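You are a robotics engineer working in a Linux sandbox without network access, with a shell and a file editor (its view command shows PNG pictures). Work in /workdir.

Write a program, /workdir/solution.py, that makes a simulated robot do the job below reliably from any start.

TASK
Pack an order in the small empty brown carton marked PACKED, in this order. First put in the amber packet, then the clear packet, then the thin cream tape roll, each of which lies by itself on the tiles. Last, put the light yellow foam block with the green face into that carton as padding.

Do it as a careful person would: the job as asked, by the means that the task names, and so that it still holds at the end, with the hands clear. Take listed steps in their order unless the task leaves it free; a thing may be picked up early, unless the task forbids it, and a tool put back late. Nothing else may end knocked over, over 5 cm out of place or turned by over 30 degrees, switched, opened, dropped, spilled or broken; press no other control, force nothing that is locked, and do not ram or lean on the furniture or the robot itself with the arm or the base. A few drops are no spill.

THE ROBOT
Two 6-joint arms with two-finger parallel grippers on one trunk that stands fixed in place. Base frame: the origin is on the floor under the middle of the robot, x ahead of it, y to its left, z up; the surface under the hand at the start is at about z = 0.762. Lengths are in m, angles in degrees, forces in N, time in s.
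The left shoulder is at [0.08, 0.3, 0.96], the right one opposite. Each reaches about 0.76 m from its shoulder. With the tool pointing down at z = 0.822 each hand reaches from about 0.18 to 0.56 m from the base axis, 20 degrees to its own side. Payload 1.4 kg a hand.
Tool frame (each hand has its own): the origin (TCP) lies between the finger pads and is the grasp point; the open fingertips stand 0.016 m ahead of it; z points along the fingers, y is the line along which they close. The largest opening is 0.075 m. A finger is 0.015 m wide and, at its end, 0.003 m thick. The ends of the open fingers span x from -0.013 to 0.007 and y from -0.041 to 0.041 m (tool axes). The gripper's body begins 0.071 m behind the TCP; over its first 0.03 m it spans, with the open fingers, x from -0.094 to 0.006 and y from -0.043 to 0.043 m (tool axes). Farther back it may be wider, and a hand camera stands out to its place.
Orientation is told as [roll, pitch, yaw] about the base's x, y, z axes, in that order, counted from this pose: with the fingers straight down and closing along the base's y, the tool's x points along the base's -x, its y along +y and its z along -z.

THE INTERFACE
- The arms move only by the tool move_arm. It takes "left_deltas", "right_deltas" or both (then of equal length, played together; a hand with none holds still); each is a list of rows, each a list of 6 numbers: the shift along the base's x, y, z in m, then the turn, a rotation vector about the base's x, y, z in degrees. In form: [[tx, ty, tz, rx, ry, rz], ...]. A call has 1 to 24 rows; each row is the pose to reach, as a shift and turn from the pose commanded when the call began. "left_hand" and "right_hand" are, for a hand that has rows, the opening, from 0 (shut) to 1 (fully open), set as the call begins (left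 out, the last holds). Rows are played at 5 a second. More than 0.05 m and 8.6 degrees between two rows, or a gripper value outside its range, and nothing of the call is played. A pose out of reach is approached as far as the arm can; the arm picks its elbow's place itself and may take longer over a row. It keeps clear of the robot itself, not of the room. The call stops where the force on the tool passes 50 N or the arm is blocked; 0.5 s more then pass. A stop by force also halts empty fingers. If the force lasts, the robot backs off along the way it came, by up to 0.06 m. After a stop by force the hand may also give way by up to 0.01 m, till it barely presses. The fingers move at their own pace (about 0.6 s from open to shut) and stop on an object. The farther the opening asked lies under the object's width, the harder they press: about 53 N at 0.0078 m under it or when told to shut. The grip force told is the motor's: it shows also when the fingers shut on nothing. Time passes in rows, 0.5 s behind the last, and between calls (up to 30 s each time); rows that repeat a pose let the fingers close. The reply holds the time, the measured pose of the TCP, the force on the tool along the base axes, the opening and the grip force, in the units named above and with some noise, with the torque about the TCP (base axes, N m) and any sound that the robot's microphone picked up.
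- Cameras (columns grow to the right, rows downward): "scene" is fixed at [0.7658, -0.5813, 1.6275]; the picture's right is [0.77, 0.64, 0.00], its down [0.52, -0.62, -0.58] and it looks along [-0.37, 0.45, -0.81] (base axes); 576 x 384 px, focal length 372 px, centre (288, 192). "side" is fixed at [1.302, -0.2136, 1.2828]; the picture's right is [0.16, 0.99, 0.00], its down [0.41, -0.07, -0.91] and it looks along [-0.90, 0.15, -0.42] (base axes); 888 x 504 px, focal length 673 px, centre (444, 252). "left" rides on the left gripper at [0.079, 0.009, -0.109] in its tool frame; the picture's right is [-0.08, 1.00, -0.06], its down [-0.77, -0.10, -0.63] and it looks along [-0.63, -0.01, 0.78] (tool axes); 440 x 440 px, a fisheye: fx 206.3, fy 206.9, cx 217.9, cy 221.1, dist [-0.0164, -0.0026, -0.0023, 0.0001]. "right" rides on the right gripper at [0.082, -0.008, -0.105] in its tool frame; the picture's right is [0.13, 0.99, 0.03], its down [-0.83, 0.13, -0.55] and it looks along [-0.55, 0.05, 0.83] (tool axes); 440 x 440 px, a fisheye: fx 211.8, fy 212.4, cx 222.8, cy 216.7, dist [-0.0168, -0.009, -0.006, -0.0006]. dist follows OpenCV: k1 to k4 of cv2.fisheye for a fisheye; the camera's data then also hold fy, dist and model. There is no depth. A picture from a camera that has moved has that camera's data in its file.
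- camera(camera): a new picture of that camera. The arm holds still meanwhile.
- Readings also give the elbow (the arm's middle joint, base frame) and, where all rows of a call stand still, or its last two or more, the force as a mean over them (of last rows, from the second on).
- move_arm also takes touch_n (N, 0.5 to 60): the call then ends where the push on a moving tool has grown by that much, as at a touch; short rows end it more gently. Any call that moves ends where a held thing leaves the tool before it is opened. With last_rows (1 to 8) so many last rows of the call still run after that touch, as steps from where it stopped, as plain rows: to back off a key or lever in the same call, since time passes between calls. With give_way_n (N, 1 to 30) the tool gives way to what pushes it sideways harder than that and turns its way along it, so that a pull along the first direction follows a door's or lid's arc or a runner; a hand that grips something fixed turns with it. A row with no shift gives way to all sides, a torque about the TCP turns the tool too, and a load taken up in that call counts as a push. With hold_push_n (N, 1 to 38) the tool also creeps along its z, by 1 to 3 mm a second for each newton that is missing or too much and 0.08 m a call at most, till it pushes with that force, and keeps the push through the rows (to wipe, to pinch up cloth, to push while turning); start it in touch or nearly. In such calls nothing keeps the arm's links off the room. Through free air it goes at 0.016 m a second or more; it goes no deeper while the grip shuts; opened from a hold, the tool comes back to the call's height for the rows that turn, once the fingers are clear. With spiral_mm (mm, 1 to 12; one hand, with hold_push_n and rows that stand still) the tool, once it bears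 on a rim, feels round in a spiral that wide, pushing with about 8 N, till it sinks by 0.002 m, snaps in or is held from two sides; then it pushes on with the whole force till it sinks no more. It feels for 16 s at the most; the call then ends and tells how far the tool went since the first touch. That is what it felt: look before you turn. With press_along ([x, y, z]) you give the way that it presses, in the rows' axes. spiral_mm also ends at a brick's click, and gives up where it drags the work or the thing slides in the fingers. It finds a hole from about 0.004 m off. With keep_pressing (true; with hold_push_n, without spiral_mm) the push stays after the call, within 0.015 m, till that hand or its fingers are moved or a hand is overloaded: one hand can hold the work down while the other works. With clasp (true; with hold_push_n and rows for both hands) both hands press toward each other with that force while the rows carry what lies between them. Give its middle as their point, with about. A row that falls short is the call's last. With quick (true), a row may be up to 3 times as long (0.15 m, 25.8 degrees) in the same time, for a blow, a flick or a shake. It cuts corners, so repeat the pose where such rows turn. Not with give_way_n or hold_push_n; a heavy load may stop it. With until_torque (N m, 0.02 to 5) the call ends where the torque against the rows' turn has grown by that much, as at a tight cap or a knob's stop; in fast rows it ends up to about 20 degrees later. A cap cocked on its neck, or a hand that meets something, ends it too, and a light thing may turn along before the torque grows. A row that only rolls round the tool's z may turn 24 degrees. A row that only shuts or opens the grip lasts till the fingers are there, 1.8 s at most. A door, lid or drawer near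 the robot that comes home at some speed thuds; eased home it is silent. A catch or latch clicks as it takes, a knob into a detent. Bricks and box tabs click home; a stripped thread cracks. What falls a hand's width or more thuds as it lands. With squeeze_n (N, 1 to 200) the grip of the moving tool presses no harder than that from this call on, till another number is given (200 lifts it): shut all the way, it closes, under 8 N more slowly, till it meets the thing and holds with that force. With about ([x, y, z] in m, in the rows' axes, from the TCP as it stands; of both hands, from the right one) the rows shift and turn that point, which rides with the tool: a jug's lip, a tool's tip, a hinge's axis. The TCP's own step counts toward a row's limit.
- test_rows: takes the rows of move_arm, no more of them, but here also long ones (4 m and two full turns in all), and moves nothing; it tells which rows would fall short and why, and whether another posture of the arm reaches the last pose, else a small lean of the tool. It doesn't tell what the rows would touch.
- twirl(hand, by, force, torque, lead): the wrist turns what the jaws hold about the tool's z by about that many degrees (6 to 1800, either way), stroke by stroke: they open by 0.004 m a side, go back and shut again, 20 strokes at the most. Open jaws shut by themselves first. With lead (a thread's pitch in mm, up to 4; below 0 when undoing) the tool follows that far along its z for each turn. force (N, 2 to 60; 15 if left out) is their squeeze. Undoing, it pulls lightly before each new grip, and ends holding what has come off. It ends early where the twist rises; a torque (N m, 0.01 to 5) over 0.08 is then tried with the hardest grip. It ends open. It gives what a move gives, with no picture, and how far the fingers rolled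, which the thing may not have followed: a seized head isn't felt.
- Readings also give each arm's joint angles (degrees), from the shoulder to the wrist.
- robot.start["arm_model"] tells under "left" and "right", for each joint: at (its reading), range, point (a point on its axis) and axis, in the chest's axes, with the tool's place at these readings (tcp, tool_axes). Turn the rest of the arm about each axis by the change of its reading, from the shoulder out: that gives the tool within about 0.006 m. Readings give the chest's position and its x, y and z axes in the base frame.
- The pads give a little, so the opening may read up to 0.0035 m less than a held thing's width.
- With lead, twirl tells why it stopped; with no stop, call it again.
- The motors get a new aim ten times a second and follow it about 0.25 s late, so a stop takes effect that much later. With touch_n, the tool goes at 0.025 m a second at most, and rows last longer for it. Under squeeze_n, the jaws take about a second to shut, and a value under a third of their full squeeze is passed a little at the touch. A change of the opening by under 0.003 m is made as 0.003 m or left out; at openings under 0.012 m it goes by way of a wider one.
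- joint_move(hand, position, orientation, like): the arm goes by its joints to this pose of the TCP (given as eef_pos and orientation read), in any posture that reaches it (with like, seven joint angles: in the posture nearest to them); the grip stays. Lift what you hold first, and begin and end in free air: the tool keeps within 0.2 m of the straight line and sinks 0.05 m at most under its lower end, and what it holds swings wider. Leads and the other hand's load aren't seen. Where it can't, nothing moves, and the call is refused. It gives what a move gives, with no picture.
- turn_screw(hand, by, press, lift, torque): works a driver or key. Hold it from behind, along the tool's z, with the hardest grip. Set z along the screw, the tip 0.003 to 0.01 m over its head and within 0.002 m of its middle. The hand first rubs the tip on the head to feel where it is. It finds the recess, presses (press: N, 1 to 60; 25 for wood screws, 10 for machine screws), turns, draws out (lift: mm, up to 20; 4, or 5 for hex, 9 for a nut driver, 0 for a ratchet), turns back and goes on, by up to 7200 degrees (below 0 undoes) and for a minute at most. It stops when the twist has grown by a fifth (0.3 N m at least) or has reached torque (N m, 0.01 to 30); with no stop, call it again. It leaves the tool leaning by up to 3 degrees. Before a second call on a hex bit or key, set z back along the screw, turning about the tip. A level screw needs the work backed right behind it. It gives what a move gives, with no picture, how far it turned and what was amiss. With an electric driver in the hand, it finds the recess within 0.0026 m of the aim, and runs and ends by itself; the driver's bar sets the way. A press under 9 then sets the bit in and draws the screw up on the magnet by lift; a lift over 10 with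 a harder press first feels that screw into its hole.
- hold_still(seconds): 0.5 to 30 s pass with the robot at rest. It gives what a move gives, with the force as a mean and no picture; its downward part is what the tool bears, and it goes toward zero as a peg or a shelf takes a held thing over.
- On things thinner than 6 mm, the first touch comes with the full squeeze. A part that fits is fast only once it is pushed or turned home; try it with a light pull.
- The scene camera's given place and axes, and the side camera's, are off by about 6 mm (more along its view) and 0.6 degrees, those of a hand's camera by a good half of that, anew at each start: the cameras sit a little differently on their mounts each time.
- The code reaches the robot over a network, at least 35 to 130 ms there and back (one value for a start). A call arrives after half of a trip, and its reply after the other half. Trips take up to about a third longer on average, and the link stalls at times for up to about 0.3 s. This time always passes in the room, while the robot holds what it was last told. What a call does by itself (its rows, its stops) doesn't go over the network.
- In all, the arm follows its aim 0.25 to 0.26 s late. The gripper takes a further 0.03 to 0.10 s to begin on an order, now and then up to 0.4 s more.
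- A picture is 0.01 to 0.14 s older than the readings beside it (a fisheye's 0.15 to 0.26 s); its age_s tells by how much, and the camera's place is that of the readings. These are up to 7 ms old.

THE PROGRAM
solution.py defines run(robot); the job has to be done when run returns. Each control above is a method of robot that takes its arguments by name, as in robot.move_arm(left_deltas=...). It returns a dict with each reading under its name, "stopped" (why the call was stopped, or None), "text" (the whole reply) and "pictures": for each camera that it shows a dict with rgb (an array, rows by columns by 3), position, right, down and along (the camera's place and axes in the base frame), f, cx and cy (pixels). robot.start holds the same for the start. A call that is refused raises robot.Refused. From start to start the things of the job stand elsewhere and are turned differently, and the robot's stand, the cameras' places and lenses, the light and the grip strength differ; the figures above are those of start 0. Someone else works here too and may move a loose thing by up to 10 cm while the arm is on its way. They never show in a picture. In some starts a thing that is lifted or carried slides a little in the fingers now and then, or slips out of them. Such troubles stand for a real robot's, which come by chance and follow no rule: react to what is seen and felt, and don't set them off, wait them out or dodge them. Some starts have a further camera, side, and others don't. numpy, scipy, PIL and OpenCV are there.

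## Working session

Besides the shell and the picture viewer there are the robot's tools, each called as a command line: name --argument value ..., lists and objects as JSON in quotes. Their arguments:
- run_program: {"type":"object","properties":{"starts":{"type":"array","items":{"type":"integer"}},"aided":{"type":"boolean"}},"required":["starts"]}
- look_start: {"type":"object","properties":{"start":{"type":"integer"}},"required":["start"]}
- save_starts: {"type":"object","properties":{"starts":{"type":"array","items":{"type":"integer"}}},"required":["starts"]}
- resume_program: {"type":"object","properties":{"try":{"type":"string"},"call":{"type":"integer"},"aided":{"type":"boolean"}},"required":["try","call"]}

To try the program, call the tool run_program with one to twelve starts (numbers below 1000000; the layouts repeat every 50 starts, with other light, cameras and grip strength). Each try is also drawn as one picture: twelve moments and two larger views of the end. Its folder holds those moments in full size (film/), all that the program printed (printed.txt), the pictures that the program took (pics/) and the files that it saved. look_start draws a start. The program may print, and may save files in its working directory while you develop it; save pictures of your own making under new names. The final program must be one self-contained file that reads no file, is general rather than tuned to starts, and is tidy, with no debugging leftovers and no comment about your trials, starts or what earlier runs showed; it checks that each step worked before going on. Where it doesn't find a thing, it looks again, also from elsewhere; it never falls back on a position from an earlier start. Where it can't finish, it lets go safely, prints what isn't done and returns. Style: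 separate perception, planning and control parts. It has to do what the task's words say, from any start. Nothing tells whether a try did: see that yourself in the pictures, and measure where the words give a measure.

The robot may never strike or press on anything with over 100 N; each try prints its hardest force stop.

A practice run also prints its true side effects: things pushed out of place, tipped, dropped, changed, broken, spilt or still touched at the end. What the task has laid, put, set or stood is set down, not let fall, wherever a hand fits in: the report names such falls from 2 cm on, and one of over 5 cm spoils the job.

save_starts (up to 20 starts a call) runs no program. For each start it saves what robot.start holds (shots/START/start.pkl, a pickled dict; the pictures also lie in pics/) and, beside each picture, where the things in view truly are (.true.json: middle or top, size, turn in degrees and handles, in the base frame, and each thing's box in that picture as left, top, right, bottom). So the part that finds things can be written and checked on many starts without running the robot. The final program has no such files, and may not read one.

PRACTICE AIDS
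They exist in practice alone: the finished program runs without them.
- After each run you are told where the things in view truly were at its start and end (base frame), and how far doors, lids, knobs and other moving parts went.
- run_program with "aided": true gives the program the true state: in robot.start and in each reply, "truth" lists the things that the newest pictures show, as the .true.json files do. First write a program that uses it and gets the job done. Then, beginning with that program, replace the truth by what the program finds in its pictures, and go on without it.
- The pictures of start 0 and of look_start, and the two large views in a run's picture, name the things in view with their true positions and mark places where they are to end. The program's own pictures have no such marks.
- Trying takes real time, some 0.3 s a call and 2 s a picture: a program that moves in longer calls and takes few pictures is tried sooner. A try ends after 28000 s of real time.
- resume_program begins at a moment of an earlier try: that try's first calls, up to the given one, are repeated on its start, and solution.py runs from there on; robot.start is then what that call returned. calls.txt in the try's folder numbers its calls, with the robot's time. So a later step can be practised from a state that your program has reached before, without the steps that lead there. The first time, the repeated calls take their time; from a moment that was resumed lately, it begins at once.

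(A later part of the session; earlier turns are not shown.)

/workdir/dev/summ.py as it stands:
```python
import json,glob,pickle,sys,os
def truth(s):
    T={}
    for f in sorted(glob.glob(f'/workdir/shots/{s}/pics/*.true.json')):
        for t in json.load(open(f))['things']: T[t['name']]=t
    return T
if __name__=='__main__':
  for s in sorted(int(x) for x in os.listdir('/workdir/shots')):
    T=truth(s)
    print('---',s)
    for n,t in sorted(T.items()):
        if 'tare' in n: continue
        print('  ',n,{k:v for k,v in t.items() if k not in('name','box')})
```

View /workdir/dev/m0.png

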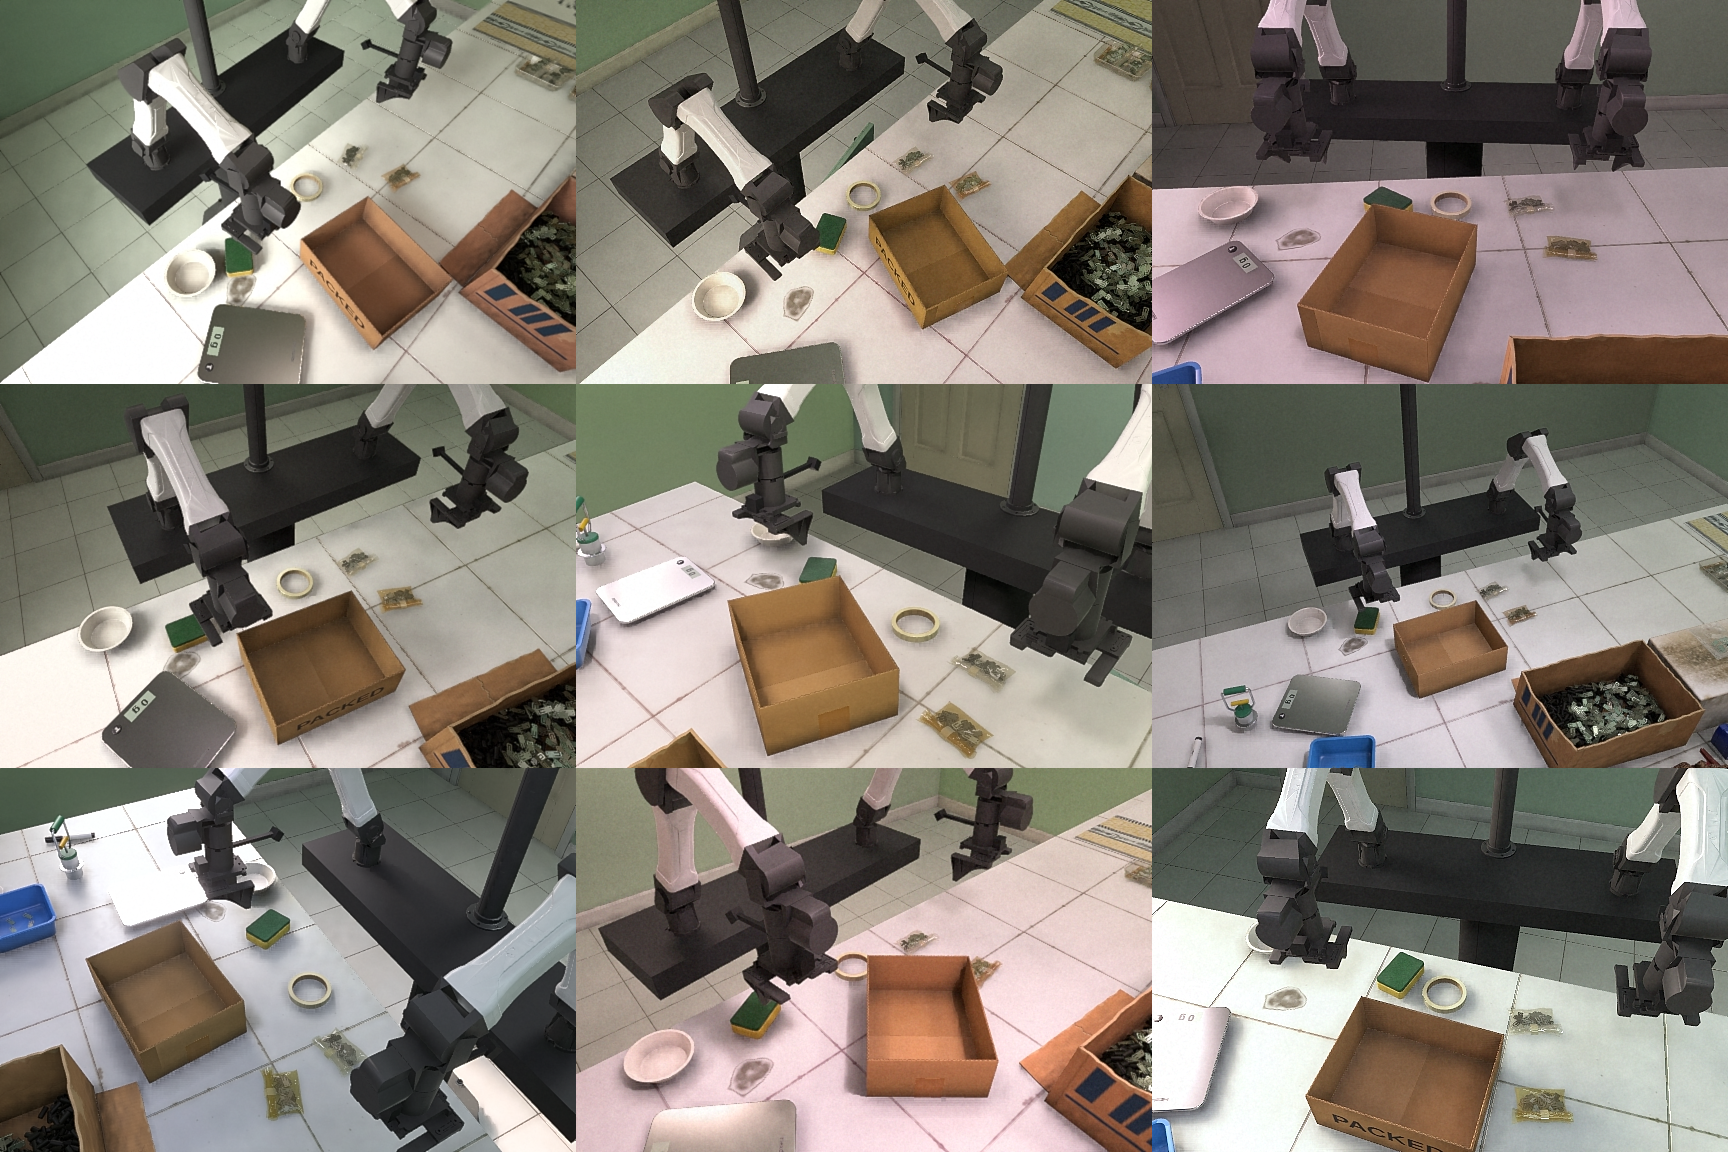

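View /workdir/dev/m1.png

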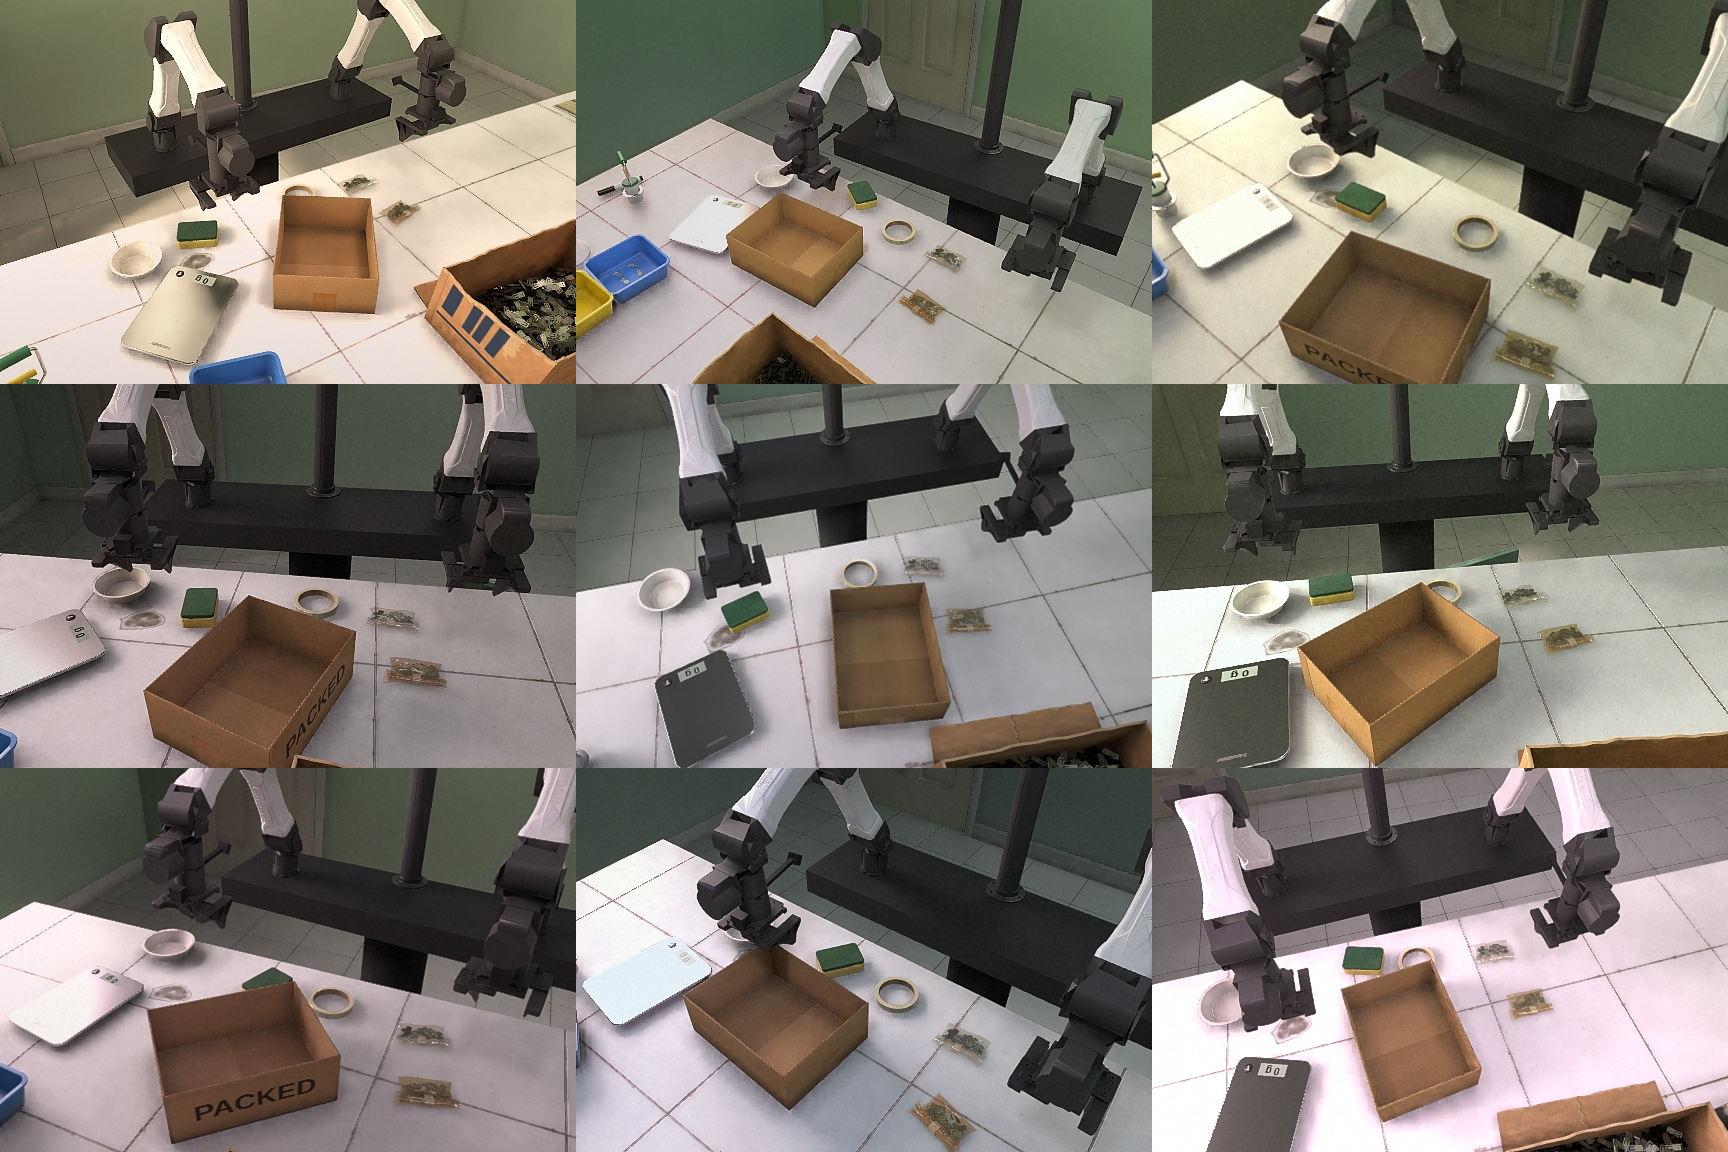

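```bash
cd /workdir; python3 -c "
from PIL import Image
M=Image.new('RGB',(440*4,440*2))
for i in range(4):
    M.paste(Image.open(f'shots/{i+1}/pics/000_left.png'),(i*440,0))
    M.paste(Image.open(f'shots/{i+1}/pics/000_right.png'),(i*440,440))
M.save(f'dev/m2.png')
"
cat > dev/summ2.py <<'E'
from summ import *
import numpy as np
for s in sorted(int(x) for x in os.listdir('/workdir/shots')):
    T=truth(s)
    d=pickle.load(open(f'/workdir/shots/{s}/start.pkl','rb'))
    o=f'{s:3d} '
    for n in ['amber tab packet','clear tab packet','spare tape roll','sponge','dispatch carton','white counting dish']:
        t=T.get(n)
        if t is None: o+=' none |'; continue
        y=t.get('yaw')
        if y is None:
            c=np.array(t['corners']); a=c[1]-c[0]; b=c[2]-c[1]
            la,lb=np.hypot(*a[:2]),np.hypot(*b[:2])
            if lb>la: a=b; la,lb=lb,la
            y=np.degrees(np.arctan2(a[1],a[0]))%180
            o+='[%.3f %.3f]'%(la,lb)
        o+=' %.2f %.2f %4d |'%(t['centre'][0],t['centre'][1],y)
    print(o,T['dispatch carton']['foot_top_z'][0],'S' if 'side' in d['pictures'] else '-', d['left_eef_pos'])
E
cd dev; python3 summ2.py; python3 summ.py | grep -E "packet|tape|dispatch" | sed 's/.*size/size/; s/, .yaw.*//' | sort | uniq -c
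```

```text
  0  0.57 0.14 -108 | 0.42 0.12  -78 | 0.39 -0.06  -75 |[0.090 0.060] 0.39 -0.34  138 | 0.67 -0.18  -15 | 0.34 -0.45  -46 | 0.762 S [0.3964, 0.3002, 0.8842]
  1  0.57 0.23 -109 | 0.40 0.19  -97 | 0.38 0.01  -79 |[0.090 0.060] 0.41 -0.14  114 | 0.64 -0.03  -21 | 0.34 -0.44 -107 | 0.766 S [0.3972, 0.3, 0.8851]
  2  0.52 0.25  -96 | 0.38 0.17  -74 | 0.39 0.01  -84 |[0.090 0.060] 0.41 -0.13   57 | 0.67 -0.08  -15 | 0.43 -0.48  -77 | 0.755 S [0.3975, 0.2988, 0.8856]
  3  0.49 0.11 -109 | 0.34 0.08  -80 | 0.33 -0.09 -103 |[0.089 0.060] 0.34 -0.37   86 | 0.56 -0.17   85 | 0.24 -0.54 -146 | 0.758 S [0.3975, 0.301, 0.8858]
  4  0.53 0.19 -100 | 0.39 0.16  -95 | 0.37 -0.00  -75 |[0.090 0.059] 0.37 -0.25   30 | 0.59 -0.07 -119 | 0.30 -0.47 -105 | 0.766 S [0.398, 0.2992, 0.8852]
  5  0.53 0.15  -88 | 0.39 0.12  -77 | 0.37 -0.05  -85 |[0.089 0.060] 0.38 -0.32  152 | 0.61 -0.13  -90 | 0.32 -0.49 -134 | 0.768 S [0.3976, 0.3022, 0.8844]
  6  0.52 0.10 -112 | 0.38 0.08  -81 | 0.35 -0.08  -77 |[0.090 0.061] 0.34 -0.28   22 | 0.63 -0.17   94 | 0.29 -0.47 -101 | 0.756 S [0.3973, 0.3011, 0.8933]
  7  0.57 0.12  -89 | 0.40 0.11  -95 | 0.35 -0.06 -116 |[0.090 0.060] 0.32 -0.32  112 | 0.59 -0.13  132 | 0.28 -0.50 -153 | 0.759 S [0.3942, 0.3006, 0.8866]
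  8  0.59 0.14  -82 | 0.41 0.12  -78 | 0.38 -0.07  -96 |[0.090 0.060] 0.35 -0.16  159 | 0.60 -0.08   82 | 0.29 -0.48  -49 | 0.768 S [0.3986, 0.3, 0.8851]
  9  0.55 0.13  -81 | 0.40 0.12  -90 | 0.36 -0.05  -97 |[0.089 0.060] 0.37 -0.35   63 | 0.61 -0.15  144 | 0.39 -0.51  -59 | 0.769 S [0.3972, 0.2976, 0.8847]
 10  0.54 0.09 -103 | 0.36 0.06  -95 | 0.34 -0.09 -114 |[0.090 0.060] 0.27 -0.26   52 | 0.57 -0.26  -90 | 0.34 -0.53  -83 | 0.756 S [0.3969, 0.2985, 0.8844]
 11  0.57 0.20  -78 | 0.41 0.18  -88 | 0.39 -0.01  -83 |[0.090 0.060] 0.46 -0.26   94 | 0.66 -0.01  100 | 0.42 -0.44 -102 | 0.766 S [0.3971, 0.2989, 0.8856]
 12  0.51 0.20  -94 | 0.36 0.17  -94 | 0.33 0.02  -93 |[0.090 0.060] 0.39 -0.21    8 | 0.61 -0.05  158 | 0.34 -0.40  -52 | 0.769 S [0.3968, 0.2987, 0.8853]
 13  0.56 0.18 -102 | 0.39 0.13 -107 | 0.38 -0.03  -79 |[0.090 0.060] 0.42 -0.31  106 | 0.61 -0.03   -8 | 0.32 -0.49 -107 | 0.751 S [0.3978, 0.3015, 0.8853]
 14  0.62 0.26  -81 | 0.48 0.21  -77 | 0.45 0.04  -87 |[0.089 0.060] 0.41 -0.20   95 | 0.68 -0.06  -56 | 0.43 -0.35  -87 | 0.761 S [0.3972, 0.2991, 0.8858]
 15  0.53 0.23  -69 | 0.39 0.18  -69 | 0.39 -0.01  -71 |[0.090 0.060] 0.41 -0.14  164 | 0.64 -0.06  138 | 0.39 -0.43  -67 | 0.751 S [0.3974, 0.2976, 0.8854]
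 16  0.51 0.16 -105 | 0.34 0.11  -87 | 0.31 -0.06  -74 |[0.089 0.060] 0.31 -0.21  145 | 0.53 -0.19  -94 | 0.35 -0.45 -139 | 0.769 S [0.3991, 0.2968, 0.8848]
 17  0.52 0.21  -95 | 0.35 0.18  -98 | 0.32 -0.01 -109 |[0.090 0.060] 0.29 -0.14   69 | 0.53 -0.08    4 | 0.31 -0.46  -34 | 0.752 S [0.3969, 0.299, 0.8855]
 18  0.45 0.20 -101 | 0.30 0.14  -84 | 0.30 -0.04  -70 |[0.090 0.060] 0.35 -0.19    0 | 0.59 -0.09  -95 | 0.32 -0.41  -98 | 0.763 S [0.3987, 0.3007, 0.8847]
 19  0.50 0.18  -91 | 0.36 0.15  -80 | 0.34 -0.01  -79 |[0.089 0.060] 0.34 -0.20   46 | 0.59 -0.13  -39 | 0.40 -0.41  -39 | 0.754 S [0.3982, 0.3013, 0.8852]
     20 size': [0.093, 0.093, 0.014]
     40 size': [0.1, 0.066, 0.017]
     20 size': [0.27, 0.21, 0.1]
```

View /workdir/dev/m2.png

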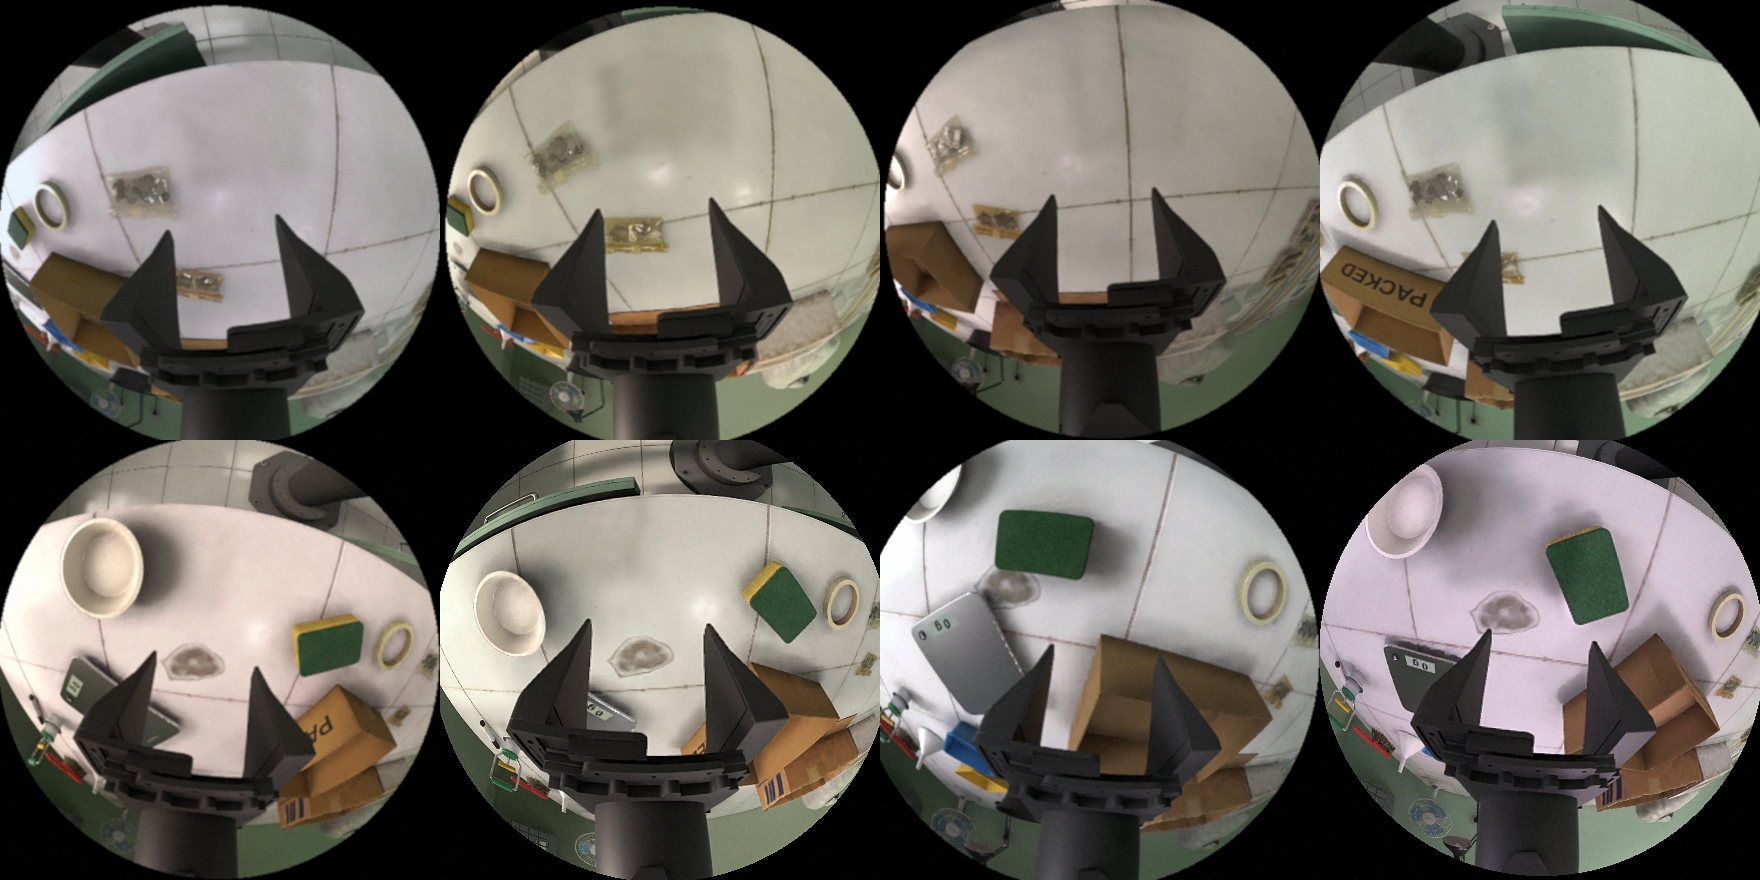

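```bash
cd /workdir/dev; cat > geo.py <<'E'
import numpy as np, json, pickle
from scipy.spatial.transform import Rotation as Rot
from scipy.optimize import least_squares
def camR(p):
    R=np.array([p['right'],p['down'],p['along']],float).T
    u,_,v=np.linalg.svd(R); return u@v
def proj(p,P,R=None,c=None):
    R=camR(p) if R is None else R; c=np.array(p['position']) if c is None else c
    q=(np.asarray(P)-c)@R
    if p.get('model')=='fisheye':
        r=np.hypot(q[...,0],q[...,1]); th=np.arctan2(r,q[...,2]); k=p['dist']
        td=th*(1+k[0]*th**2+k[1]*th**4+k[2]*th**6+k[3]*th**8)
        s=td/np.maximum(r,1e-9)
        return np.stack([p['cx']+p['f']*q[...,0]*s,p['cy']+p['fy']*q[...,1]*s],-1)
    return np.stack([p['cx']+p['f']*q[...,0]/q[...,2],p['cy']+p.get('fy',p['f'])*q[...,1]/q[...,2]],-1)
def corners(t):
    s=np.array(t['size'])/2; R=Rot.from_euler('z',t['yaw'],degrees=True).as_matrix()
    c=np.array(t['centre']); 
    return np.array([c+R@(s*[a,b,d]) for a in(-1,1) for b in(-1,1) for d in(-1,1)])
def truepose(p,things):
    H,W=p['rgb'].shape[:2]
    R0=camR(p); c0=np.array(p['position'])
    ts=[t for t in things if 'size' in t and 'box' in t and t.get('tilt',0)<3]
    def res(x):
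        R=Rot.from_rotvec(x[:3]).as_matrix()@R0; c=c0+x[3:]
        o=[]
        for t in ts:
            uv=proj(p,corners(t),R,c); b=np.r_[uv.min(0),uv.max(0)]; tb=np.array(t['box'],float)
            ok=np.array([tb[0]>0,tb[1]>0,tb[2]<W,tb[3]<H])
            o+=list((b-tb)[ok])
        return np.r_[o,x[3:]/0.05,x[:3]/0.5]
    r=least_squares(res,np.zeros(6),loss='soft_l1')
    return r.x,np.sqrt(np.mean(r.fun**2)),len(r.fun)-6
if __name__=='__main__':
  np.set_printoptions(precision=1,suppress=True,linewidth=200)
  for cam in ['left','right','scene']:
    for s in range(20):
        d=pickle.load(open(f'/workdir/shots/{s}/start.pkl','rb'))
        p=d['pictures'][cam]; th=json.load(open(f'/workdir/shots/{s}/pics/000_{cam}.true.json'))['things']
        x,e,n=truepose(p,th)
        ex=''
        if cam!='scene':
            tcp=np.array(d[cam+'_eef_pos']); c=np.array(p['position'])
            ex=(Rot.from_rotvec(x[:3]).apply(tcp-c)+c+x[3:]-tcp)*1000
        else: ex=[k for k in p if k in('dist','model')]
        print(cam,s,np.degrees(x[:3]),x[3:]*1000,'tcp',ex,'%.2f'%e,n)
E
python3 geo.py; cd ..; python3 -c "
from PIL import Image
import pickle,sys
sys.path.insert(0,'dev')
from geo import *
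M=Image.new('RGB',(1600,1000))
k=0
for s in [0,1,2,3,4,5,6,7]:
  d=pickle.load(open(f'shots/{s}/start.pkl','rb')); p=d['pictures']['side']
  h='left' if s%2==0 else 'right'
  c=np.array(d[h+'_eef_pos'])+[0.02,0,0.11]; u,v=proj(p,c); z=np.linalg.norm(c-p['position']); r=0.16*p['f']/z
  M.paste(Image.fromarray(p['rgb']).crop((int(u-r),int(v-r*1.25),int(u+r),int(v+r*1.25))).resize((400,500),Image.BICUBIC).point(lambda x:255*(x/255)**0.6),((k%4)*400,(k//4)*500)); k+=1
M.save('dev/m3.png')
"
```

```text
left 0 [0.1 1.5 5.6] [  8.9 -12.7   6.9] tcp [ 6.6 -5.1  4.9] 9.40 14
left 1 [-0.   2.3  2.8] [-4.3 -4.2 18.2] tcp [-8.1 -0.7 15.2] 3.66 19
left 2 [0.5 1.3 0.4] [-3.  -5.6 10.1] tcp [-5.3 -4.2  8.2] 2.37 20
left 3 [ 0.8  3.7 -6.6] [25.1  3.9 13.4] tcp [17.  -3.5  8.3] 3.75 16
left 4 [ 2.7  5.2 -1.4] [ 2.2 -9.2 29. ] tcp [-8.  -5.9 21.8] 4.70 18
left 5 [-7.   7.9 -6. ] [33.5 37.8  6.4] tcp [16.  16.5 -1.1] 6.09 14
left 6 [ 3.  -3.1  2.3] [-5.8 -9.1 17.7] tcp [ 0.  -0.2 22.1] 6.32 20
left 7 [4.5 5.  4.6] [ 14.2 -24.1  44.7] tcp [ 4.7 -8.9 37.6] 6.77 14
left 8 [2.8 8.2 4.2] [  8.5 -23.8  36.1] tcp [ -7.  -12.9  25.4] 7.83 14
left 9 [9.3 0.1 4. ] [-12.4 -37.8  44.6] tcp [-12.7 -14.4  44.8] 8.59 17
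left 10 [5.1 8.5 5.6] [ -5.4 -34.3  60. ] tcp [-21.4 -17.6  49.2] 12.26 17
left 11 [ 4.3 -2.4  8.4] [-18.2 -36.6  14.5] tcp [-13.4 -17.1  17.6] 10.84 17
left 12 [ 1.  -1.2  0.8] [-10.7 -14.1   4.5] tcp [ -8.2 -11.2   6.2] 2.78 19
left 13 [0.6 2.9 0.6] [-1.5 -2.6 28. ] tcp [-7.  -0.6 24. ] 8.85 23
left 14 [5.6 4.3 0.5] [ -0.  -21.5  37.8] tcp [ -8.  -10.3  31.7] 9.00 24
left 15 [ 2.7  3.2 -0.7] [ 7.8 -5.9 24.3] tcp [ 1.7 -1.9 19.4] 7.33 23
left 16 [-4.   1.7 -1.7] [ 1.   9.5 -4.9] tcp [-2.5 -0.2 -6.5] 8.96 16
left 17 [ 1.3 -2.2 -0.9] [-6.3 -1.7  0.2] tcp [-2.5 -0.7  3.3] 9.59 20
left 18 [ 1.3 -0.5 -0.2] [-11.  -19.    1.8] tcp [-10.1 -16.9   2.5] 9.50 24
left 19 [3.  4.6 3.4] [  7.6 -26.   26.8] tcp [ -1.  -15.4  20. ] 7.85 18
right 0 [-1.5 -3.6 -0.1] [-5.5 14.7 -8. ] tcp [ 1.  11.9 -2.7] 4.28 23
right 1 [-1.7 -1.7 -2.3] [ 7.8 11.3 -9.3] tcp [11.   4.5 -6.6] 7.32 23
right 2 [-4.2  2.  -3. ] [-1.6 38.4 15.4] tcp [-5.3 26.4 12.6] 13.35 23
right 3 [-0.   3.3  1.5] [ 3.2 -0.3  4.6] tcp [-3.6  1.8 -0.3] 4.77 21
right 4 [ 1.3  0.8 -0.4] [ 6.1 -0.9 -1.3] tcp [ 4.6  1.  -2.4] 6.36 22
right 5 [2.2 0.  2. ] [ 11.5 -17.7 -25.4] tcp [ 11.  -10.7 -25. ] 7.28 23
right 6 [ 4.4 -7.5 -1.8] [-14.7 -17.9 -39.7] tcp [ -0.9 -12.8 -27.4] 8.28 24
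right 7 [-0.5 -6.3 -0.7] [-6.2 -0.8 -4.4] tcp [ 5.7 -2.7  5.6] 5.87 24
right 8 [ 3.3 -0.5  2.2] [  0.7 -11.3  -6.6] tcp [ 1.5 -1.7 -5.4] 7.58 27
right 9 [-1.7 -3.3 -1.3] [-9.3 11.9 -5.3] tcp [-3.   6.7 -0.6] 3.37 23
right 10 [ 0.4 -1.1 -2.2] [ 1.6  4.3 -5. ] tcp [ 3.7  1.8 -3.3] 7.03 24
right 11 [ 0.2  0.3 -7.3] [8.5 6.3 4. ] tcp [ 7.6 -3.9  3.5] 11.32 27
right 12 [-1.3  3.  -0. ] [ 5.8 23.  10.8] tcp [ 0.1 20.5  6.6] 3.76 24
right 13 [ 2.3 -2.5  7.2] [ 10.2 -30.8 -22.9] tcp [ 12.8 -15.1 -18.2] 4.04 20
right 14 [-3.5  1.5 -4.7] [-4.6 19.1 19.6] tcp [-7.4  5.5 17.3] 3.61 23
right 15 [-5.2  5.  -1.3] [ 5.8 30.5 32.6] tcp [-4.  18.2 24.9] 4.51 23
right 16 [-4.6  2.6 -0.1] [ 2.6 28.7  4.2] tcp [-2.2 19.8 -0.1] 5.79 21
right 17 [ 2.8 -2.8  1.9] [ -2.  -19.3 -27.6] tcp [  3.  -11.3 -23.1] 6.40 23
right 18 [ 1.7 -3.4  0.8] [ -5.1  -8.3 -30.4] tcp [  0.9  -4.  -24.9] 6.45 27
right 19 [-3.5  0.3  1.4] [-9.8 22.4  6.2] tcp [-10.6  17.7   5.4] 5.64 23
scene 0 [0.3 2.  0.1] [15.5 -5.  -6.1] tcp [] 2.67 23
scene 1 [0.2 2.3 1. ] [57.6 -4.8  5. ] tcp [] 4.88 23
scene 2 [0.8 0.5 0.6] [14.2 -3.4 10. ] tcp [] 3.44 23
scene 3 [-1.1  3.8  1. ] [ 47.6  14.6 -10.9] tcp [] 5.58 23
scene 4 [ 0.   1.6 -1. ] [44.2  2.1  1.2] tcp [] 5.24 24
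scene 5 [-1.   3.2  0.6] [ 66.7  18.4 -19. ] tcp [] 3.70 24
scene 6 [ 1.8  3.1 -1.2] [ 57.8 -14.7  19.3] tcp [] 5.01 24
scene 7 [-0.4 -0.5 -0. ] [ -4.8 -15.7  40.7] tcp [] 7.39 23
scene 8 [-0.3  3.6  0.4] [ 42.3   5.4 -36.2] tcp [] 8.80 22
scene 9 [0.6 0.8 0.5] [ 35.3 -20.7  -3.9] tcp [] 5.51 24
scene 10 [-0.1  2.  -0.2] [55.9  0.6  2.7] tcp [] 3.82 24
scene 11 [-0.8  4.1 -0.3] [ 61.7   4.6 -23.6] tcp [] 5.93 26
scene 12 [-0.2  5.3  1.5] [ 59.5   8.9 -65.4] tcp [] 4.10 22
scene 13 [0.1 1.6 0.4] [30.7  4.  -4.4] tcp [] 4.07 23
scene 14 [-0.2  0.3 -0.3] [ 8.   3.6 13.2] tcp [] 3.76 23
scene 15 [ 0.  -0.2  0.3] [16.7  5.2  8.7] tcp [] 3.53 24
scene 16 [0.6 2.8 1.2] [31.5  2.6  0.2] tcp [] 4.43 23
scene 17 [-1.6 -1.3  0.9] [-14.2  28.1  30.3] tcp [] 6.70 23
scene 18 [-0.6  1.8  0.7] [ 21.4   1.  -20.3] tcp [] 3.27 39
scene 19 [ 0.2  2.  -0.3] [45.   8.   2.6] tcp [] 4.21 24
```

View /workdir/dev/m3.png

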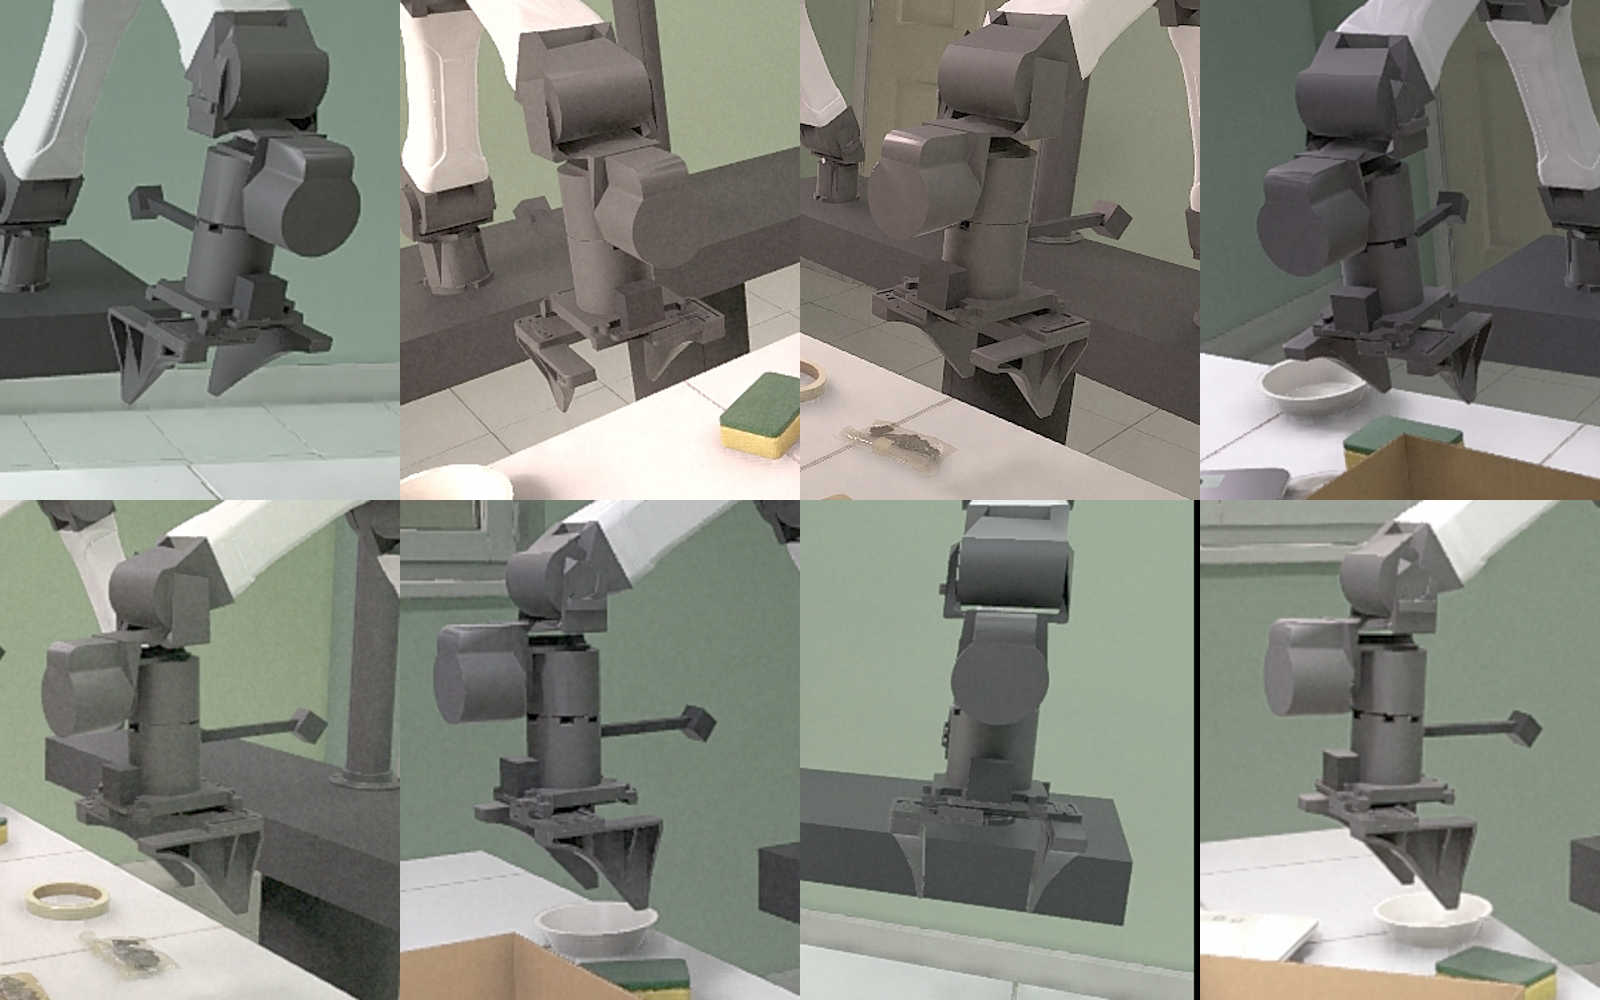

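```bash
cd /workdir/dev; cat > explib.py <<'E'
import numpy as np, pickle
from scipy.spatial.transform import Rotation as Rot
np.set_printoptions(precision=4,suppress=True,linewidth=200)
DOWN=np.diag([-1.,1,-1])
def RZ(a): return Rot.from_euler('z',a,degrees=True).as_matrix()
def toolR(o): return Rot.from_euler('xyz',o,degrees=True).as_matrix()@DOWN
def lean(az,t): return Rot.from_rotvec(np.radians(t)*np.array([np.sin(np.radians(az)),-np.cos(np.radians(az)),0])).as_matrix()
class X:
    def __init__(s,robot):
        s.r=robot; s.last=robot.start; s.log=[('start',{},robot.start)]
    def call(s,name,**k):
        o=getattr(s.r,name)(**k); s.log.append((name,k,o))
        if 'left_eef_pos' in o: s.last=o
        return o
    def pose(s,h): return np.array(s.last[h+'_eef_pos']),toolR(s.last[h+'_orientation'])
    def rows(s,h,p,R,step=0.03,ang=7):
        p0,R0=s.pose(h); d=np.array(p)-p0; w=np.degrees(Rot.from_matrix(R@R0.T).as_rotvec())
        n=int(max(1,np.ceil(max(np.linalg.norm(d)/step,np.linalg.norm(w)/ang))))
        return d,w,n
    def go(s,h,p,R,step=0.03,hand=None,hold=0,**k):
        d,w,n=s.rows(h,p,R,step); n=min(n,24-hold)
        rows=[[float(v) for v in np.r_[d,w]*min(i+1,n)/n] for i in range(n+hold)]
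        k[h+'_deltas']=rows
        if hand is not None: k[h+'_hand']=hand
        o=s.call('move_arm',**k); s.show(h,p,R); return o
    def rel(s,h,d,n=1,hand=None,**k):
        k[h+'_deltas']=[[float(v) for v in np.r_[d,0,0,0]*(i+1)/n] for i in range(n)]
        if hand is not None: k[h+'_hand']=hand
        o=s.call('move_arm',**k); print('rel',d,end=' '); s.show(h); return o
    def show(s,h,p=None,R=None):
        p1,R1=s.pose(h); o=s.last
        e='' if p is None else 'err %s %s'%(np.round((p1-p)*1000,1),np.round(np.degrees(Rot.from_matrix(R1@R.T).as_rotvec()),1))
        print(len(s.log)-1,'t',o['t'],h,p1,e,'F',o[h+'_ft_force'],'w',o[h+'_grip_width'],o[h+'_grasp_force'],o['stopped'],list(o['pictures']))
    def cam(s,*cs):
        for c in cs: o=s.call('camera',camera=c)
        return o
    def truth(s,n):
        for _,_,o in s.log[::-1]:
            for t in o.get('truth') or []:
                if t['name']==n: return t
    def save(s): pickle.dump(s.log,open('log.pkl','wb'))
E
cat > e1.py <<'E'
def run(robot):
    x=X(robot)
    try: body(x,robot)
    finally: x.save()
def body(x,robot):
    print(type(robot.start['truth']), str(robot.start['truth'])[:300])
    h='left'
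    p0,R0=x.pose(h)
    for t,z in [(0,0.78),(30,0.78),(0,0.9),(0,0.98)]:
        R=lean(0,t)@DOWN; w=np.degrees(Rot.from_matrix(R@R0.T).as_rotvec())
        xs=np.arange(0.44,0.60,0.01)+0.004*t
        o=x.call('test_rows',left_deltas=[[float(v) for v in np.r_[np.array([a,0.3,z])-p0,w]] for a in xs])
        print(t,z,xs[0],{k:v for k,v in o.items() if k!='truth'})
    t=x.truth('clear tab packet'); c=np.array(t['centre']); z0=t['foot_top_z'][0]
    R=RZ(t['yaw'])@DOWN
    o=x.go(h,[c[0],c[1],z0+0.14],R); print(o['text'])
    x.go(h,[c[0],c[1],z0+0.14],R)
    o=x.cam('left'); print(o['text']); print(o.keys()); x.cam('side')
    x.go(h,[c[0],c[1],z0+0.08],R); x.cam('left')
    x.go(h,[c[0],c[1],z0+0.045],R); x.go(h,[c[0],c[1],z0+0.045],R); x.cam('left','side')
    for d in ([.002,0,0],[.002,0,0],[.002,0,0],[-.002,0,0],[-.002,0,0],[-.002,0,0],[0,.002,0],[0,.002,0],[0,.002,0],[0,-.002,0],[0,-.002,0],[0,-.002,0]):
        x.rel(h,d)
    x.go(h,[c[0],c[1],z0+0.045],R)
    for i in range(9): x.rel(h,[0,0,-0.004])
    x.cam('left','side')
    o=x.rel(h,[0,0,0],n=1,hand=0,squeeze_n=10); print(o['text'])
    x.cam('left','side')
    x.rel(h,[0,0,0.1],n=6)
    x.cam('left','side','scene')
    print(x.truth('clear tab packet'))
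    o=x.rel(h,[0,0,-0.11],n=20,touch_n=5); print(o['text'])
    x.rel(h,[0,0,0],hand=1)
    x.rel(h,[0,0,0.1],n=6)
    x.cam('left','side')
E
cat explib.py e1.py > ../solution.py
```

```text
(no output)
```

run_program --starts '[0]' --aided true

```text
start 0: the program ran to its end; ended at 43 s after 50 calls; force stops 0; side effects: none; picture: runs/002_start0/film.png
truly, at the start (base frame, m): amber tab packet middle [0.573, 0.142, 0.771], turned -108.0 degrees; dispatch carton middle [0.666, -0.176, 0.812], turned -15.0 degrees; clear tab packet middle [0.42, 0.12, 0.771], turned -78.0 degrees; spare tape roll middle [0.387, -0.063, 0.769], turned -75.0 degrees; sponge middle [0.394, -0.341, 0.779]; white counting dish middle [0.339, -0.451, 0.779], turned -46.0 degrees; kitchen scale middle [0.567, -0.475, 0.771], turned -58.0 degrees; kitchen scale tare button middle [0.525, -0.564, 0.78], slid to -0.0 (shut 0.0, open 0.002)
truly, at the end (base frame, m): amber tab packet middle [0.573, 0.142, 0.771], turned -108.0 degrees; dispatch carton middle [0.666, -0.176, 0.812], turned -15.0 degrees; clear tab packet middle [0.425, 0.121, 0.77]; spare tape roll middle [0.387, -0.063, 0.769], turned -75.0 degrees; sponge middle [0.394, -0.341, 0.779], turned -42.0 degrees; white counting dish middle [0.339, -0.451, 0.779], turned -46.0 degrees; kitchen scale middle [0.567, -0.475, 0.771], turned -58.0 degrees; kitchen scale tare button middle [0.525, -0.564, 0.78], slid to -0.0 (shut 0.0, open 0.002); carton flap middle [0.846, 0.123, 0.765], turned to -0.1 degrees (shut 0.0, open 80.0)
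truly, parts that move: kitchen scale tare button slides from 0 (shut) to 2 (open) mm: -0 at the start, -0 to -0 on the way, -0 at the end; carton flap turns from 0 (shut) to 80 (open) degrees: -0.1 at the start, -0.1 to -0.1 on the way, -0.1 at the end
 0.1168 0.7796]  F [0.4, -0.9, 2.5] w 0.0051 13.1 None []
t: 31.9
left_eef_pos: [0.425, 0.1168, 0.7796]
left_orientation: [1.1, -0.3, -77.7]
left_ft_force: [0.4, -0.9, 2.5]
left_mean force: [0.25, -0.04, 1.87]
left_torque: [-0.04, 0.01, 0.01]
left_grip_width: 0.0051
left_grasp_force: 13.1
left_joint angles: [31.3, 46.6, 0.0, 85.8, 46.5, 90.5, -46.4]
left_elbow: [0.241, 0.1901, 1.141]
right_eef_pos: [0.3965, -0.3027, 0.8841]
right_orientation: [-0.4, 0.1, 0.0]
right_ft_force: [-0.2, 0.3, -0.7]
right_mean force: [0.07, -0.13, 0.03]
right_torque: [-0.01, 0.01, 0.02]
right_grip_width: 0.075
right_grasp_force: 0.1
right_joint angles: [-0.3, 26.8, 0.0, 93.4, 59.9, 90.4, -0.3]
right_elbow: [0.199, -0.301, 1.1959]
left joints allow a turn about the tool's z of: [70.0, -170.0]
chest position: [-0.0, 0.0, 0.96]
chest axes: [[1.0, 0.0, 0.0], [0.0, 1.0, 0.0], [0.0, 0.0, 1.0]]
rel [0, 0, 0.1] 42 t 34.0 left [0.4205 0.1201 0.8669]  F [-1.0, -0.2, -2.7] w 0.0048 13.5 None []
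{'name': 'clear tab packet', 'centre': [0.421, 0.122, 0.854], 'corners': [[0.45, 0.081, 0.845], [0.439, 0.168, 0.851], [0.383, 0.153, 0.85], [0.434, 0.072, 0.844]], 'top_z': 0.87}
rel [0, 0, -0.11] 46 t 39.3 left [0.4253 0.118  0.7807]  F [-0.3, 0.9, 0.4] w 0.0051 13.1 stopped in row 20 (left hand): the force on the tool changed by as much as was asked; the commanded pose now lies on the row's line, as far along as the tool got []
t: 39.3
left_eef_pos: [0.4253, 0.118, 0.7807]
left_orientation: [1.3, -0.5, -77.6]
left_ft_force: [-0.3, 0.9, 0.4]
left_torque: [-0.06, -0.05, 0.03]
left_grip_width: 0.0051
left_grasp_force: 13.1
left_joint angles: [31.2, 46.2, 0.0, 86.4, 46.2, 90.5, -46.4]
left_elbow: [0.24, 0.1911, 1.143]
right_eef_pos: [0.3965, -0.3029, 0.8841]
right_orientation: [-0.4, 0.1, 0.0]
right_ft_force: [0.4, -0.9, 0.6]
right_torque: [0.0, 0.02, 0.01]
right_grip_width: 0.075
right_grasp_force: 0.1
right_joint angles: [-0.3, 26.8, 0.0, 93.4, 59.9, 90.4, -0.3]
right_elbow: [0.199, -0.301, 1.1959]
left joints allow a turn about the tool's z of: [70.0, -170.0]
chest position: [-0.0, 0.0, 0.96]
chest axes: [[1.0, 0.0, 0.0], [0.0, 1.0, 0.0], [0.0, 0.0, 1.0]]
stopped in row 20 (left hand): the force on the tool changed by as much as was asked; the commanded pose now lies on the row's line, as far along as the tool got
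rel [0, 0, 0] 47 t 40.5 left [0.4241 0.1176 0.7815]  F [-2.1, 1.5, 0.3] w 0.075 0.2 None []
rel [0, 0, 0.1] 48 t 42.3 left [0.4218 0.1197 0.8728]  F [2.8, -2.0, -1.4] w 0.075 0.1 None []
```

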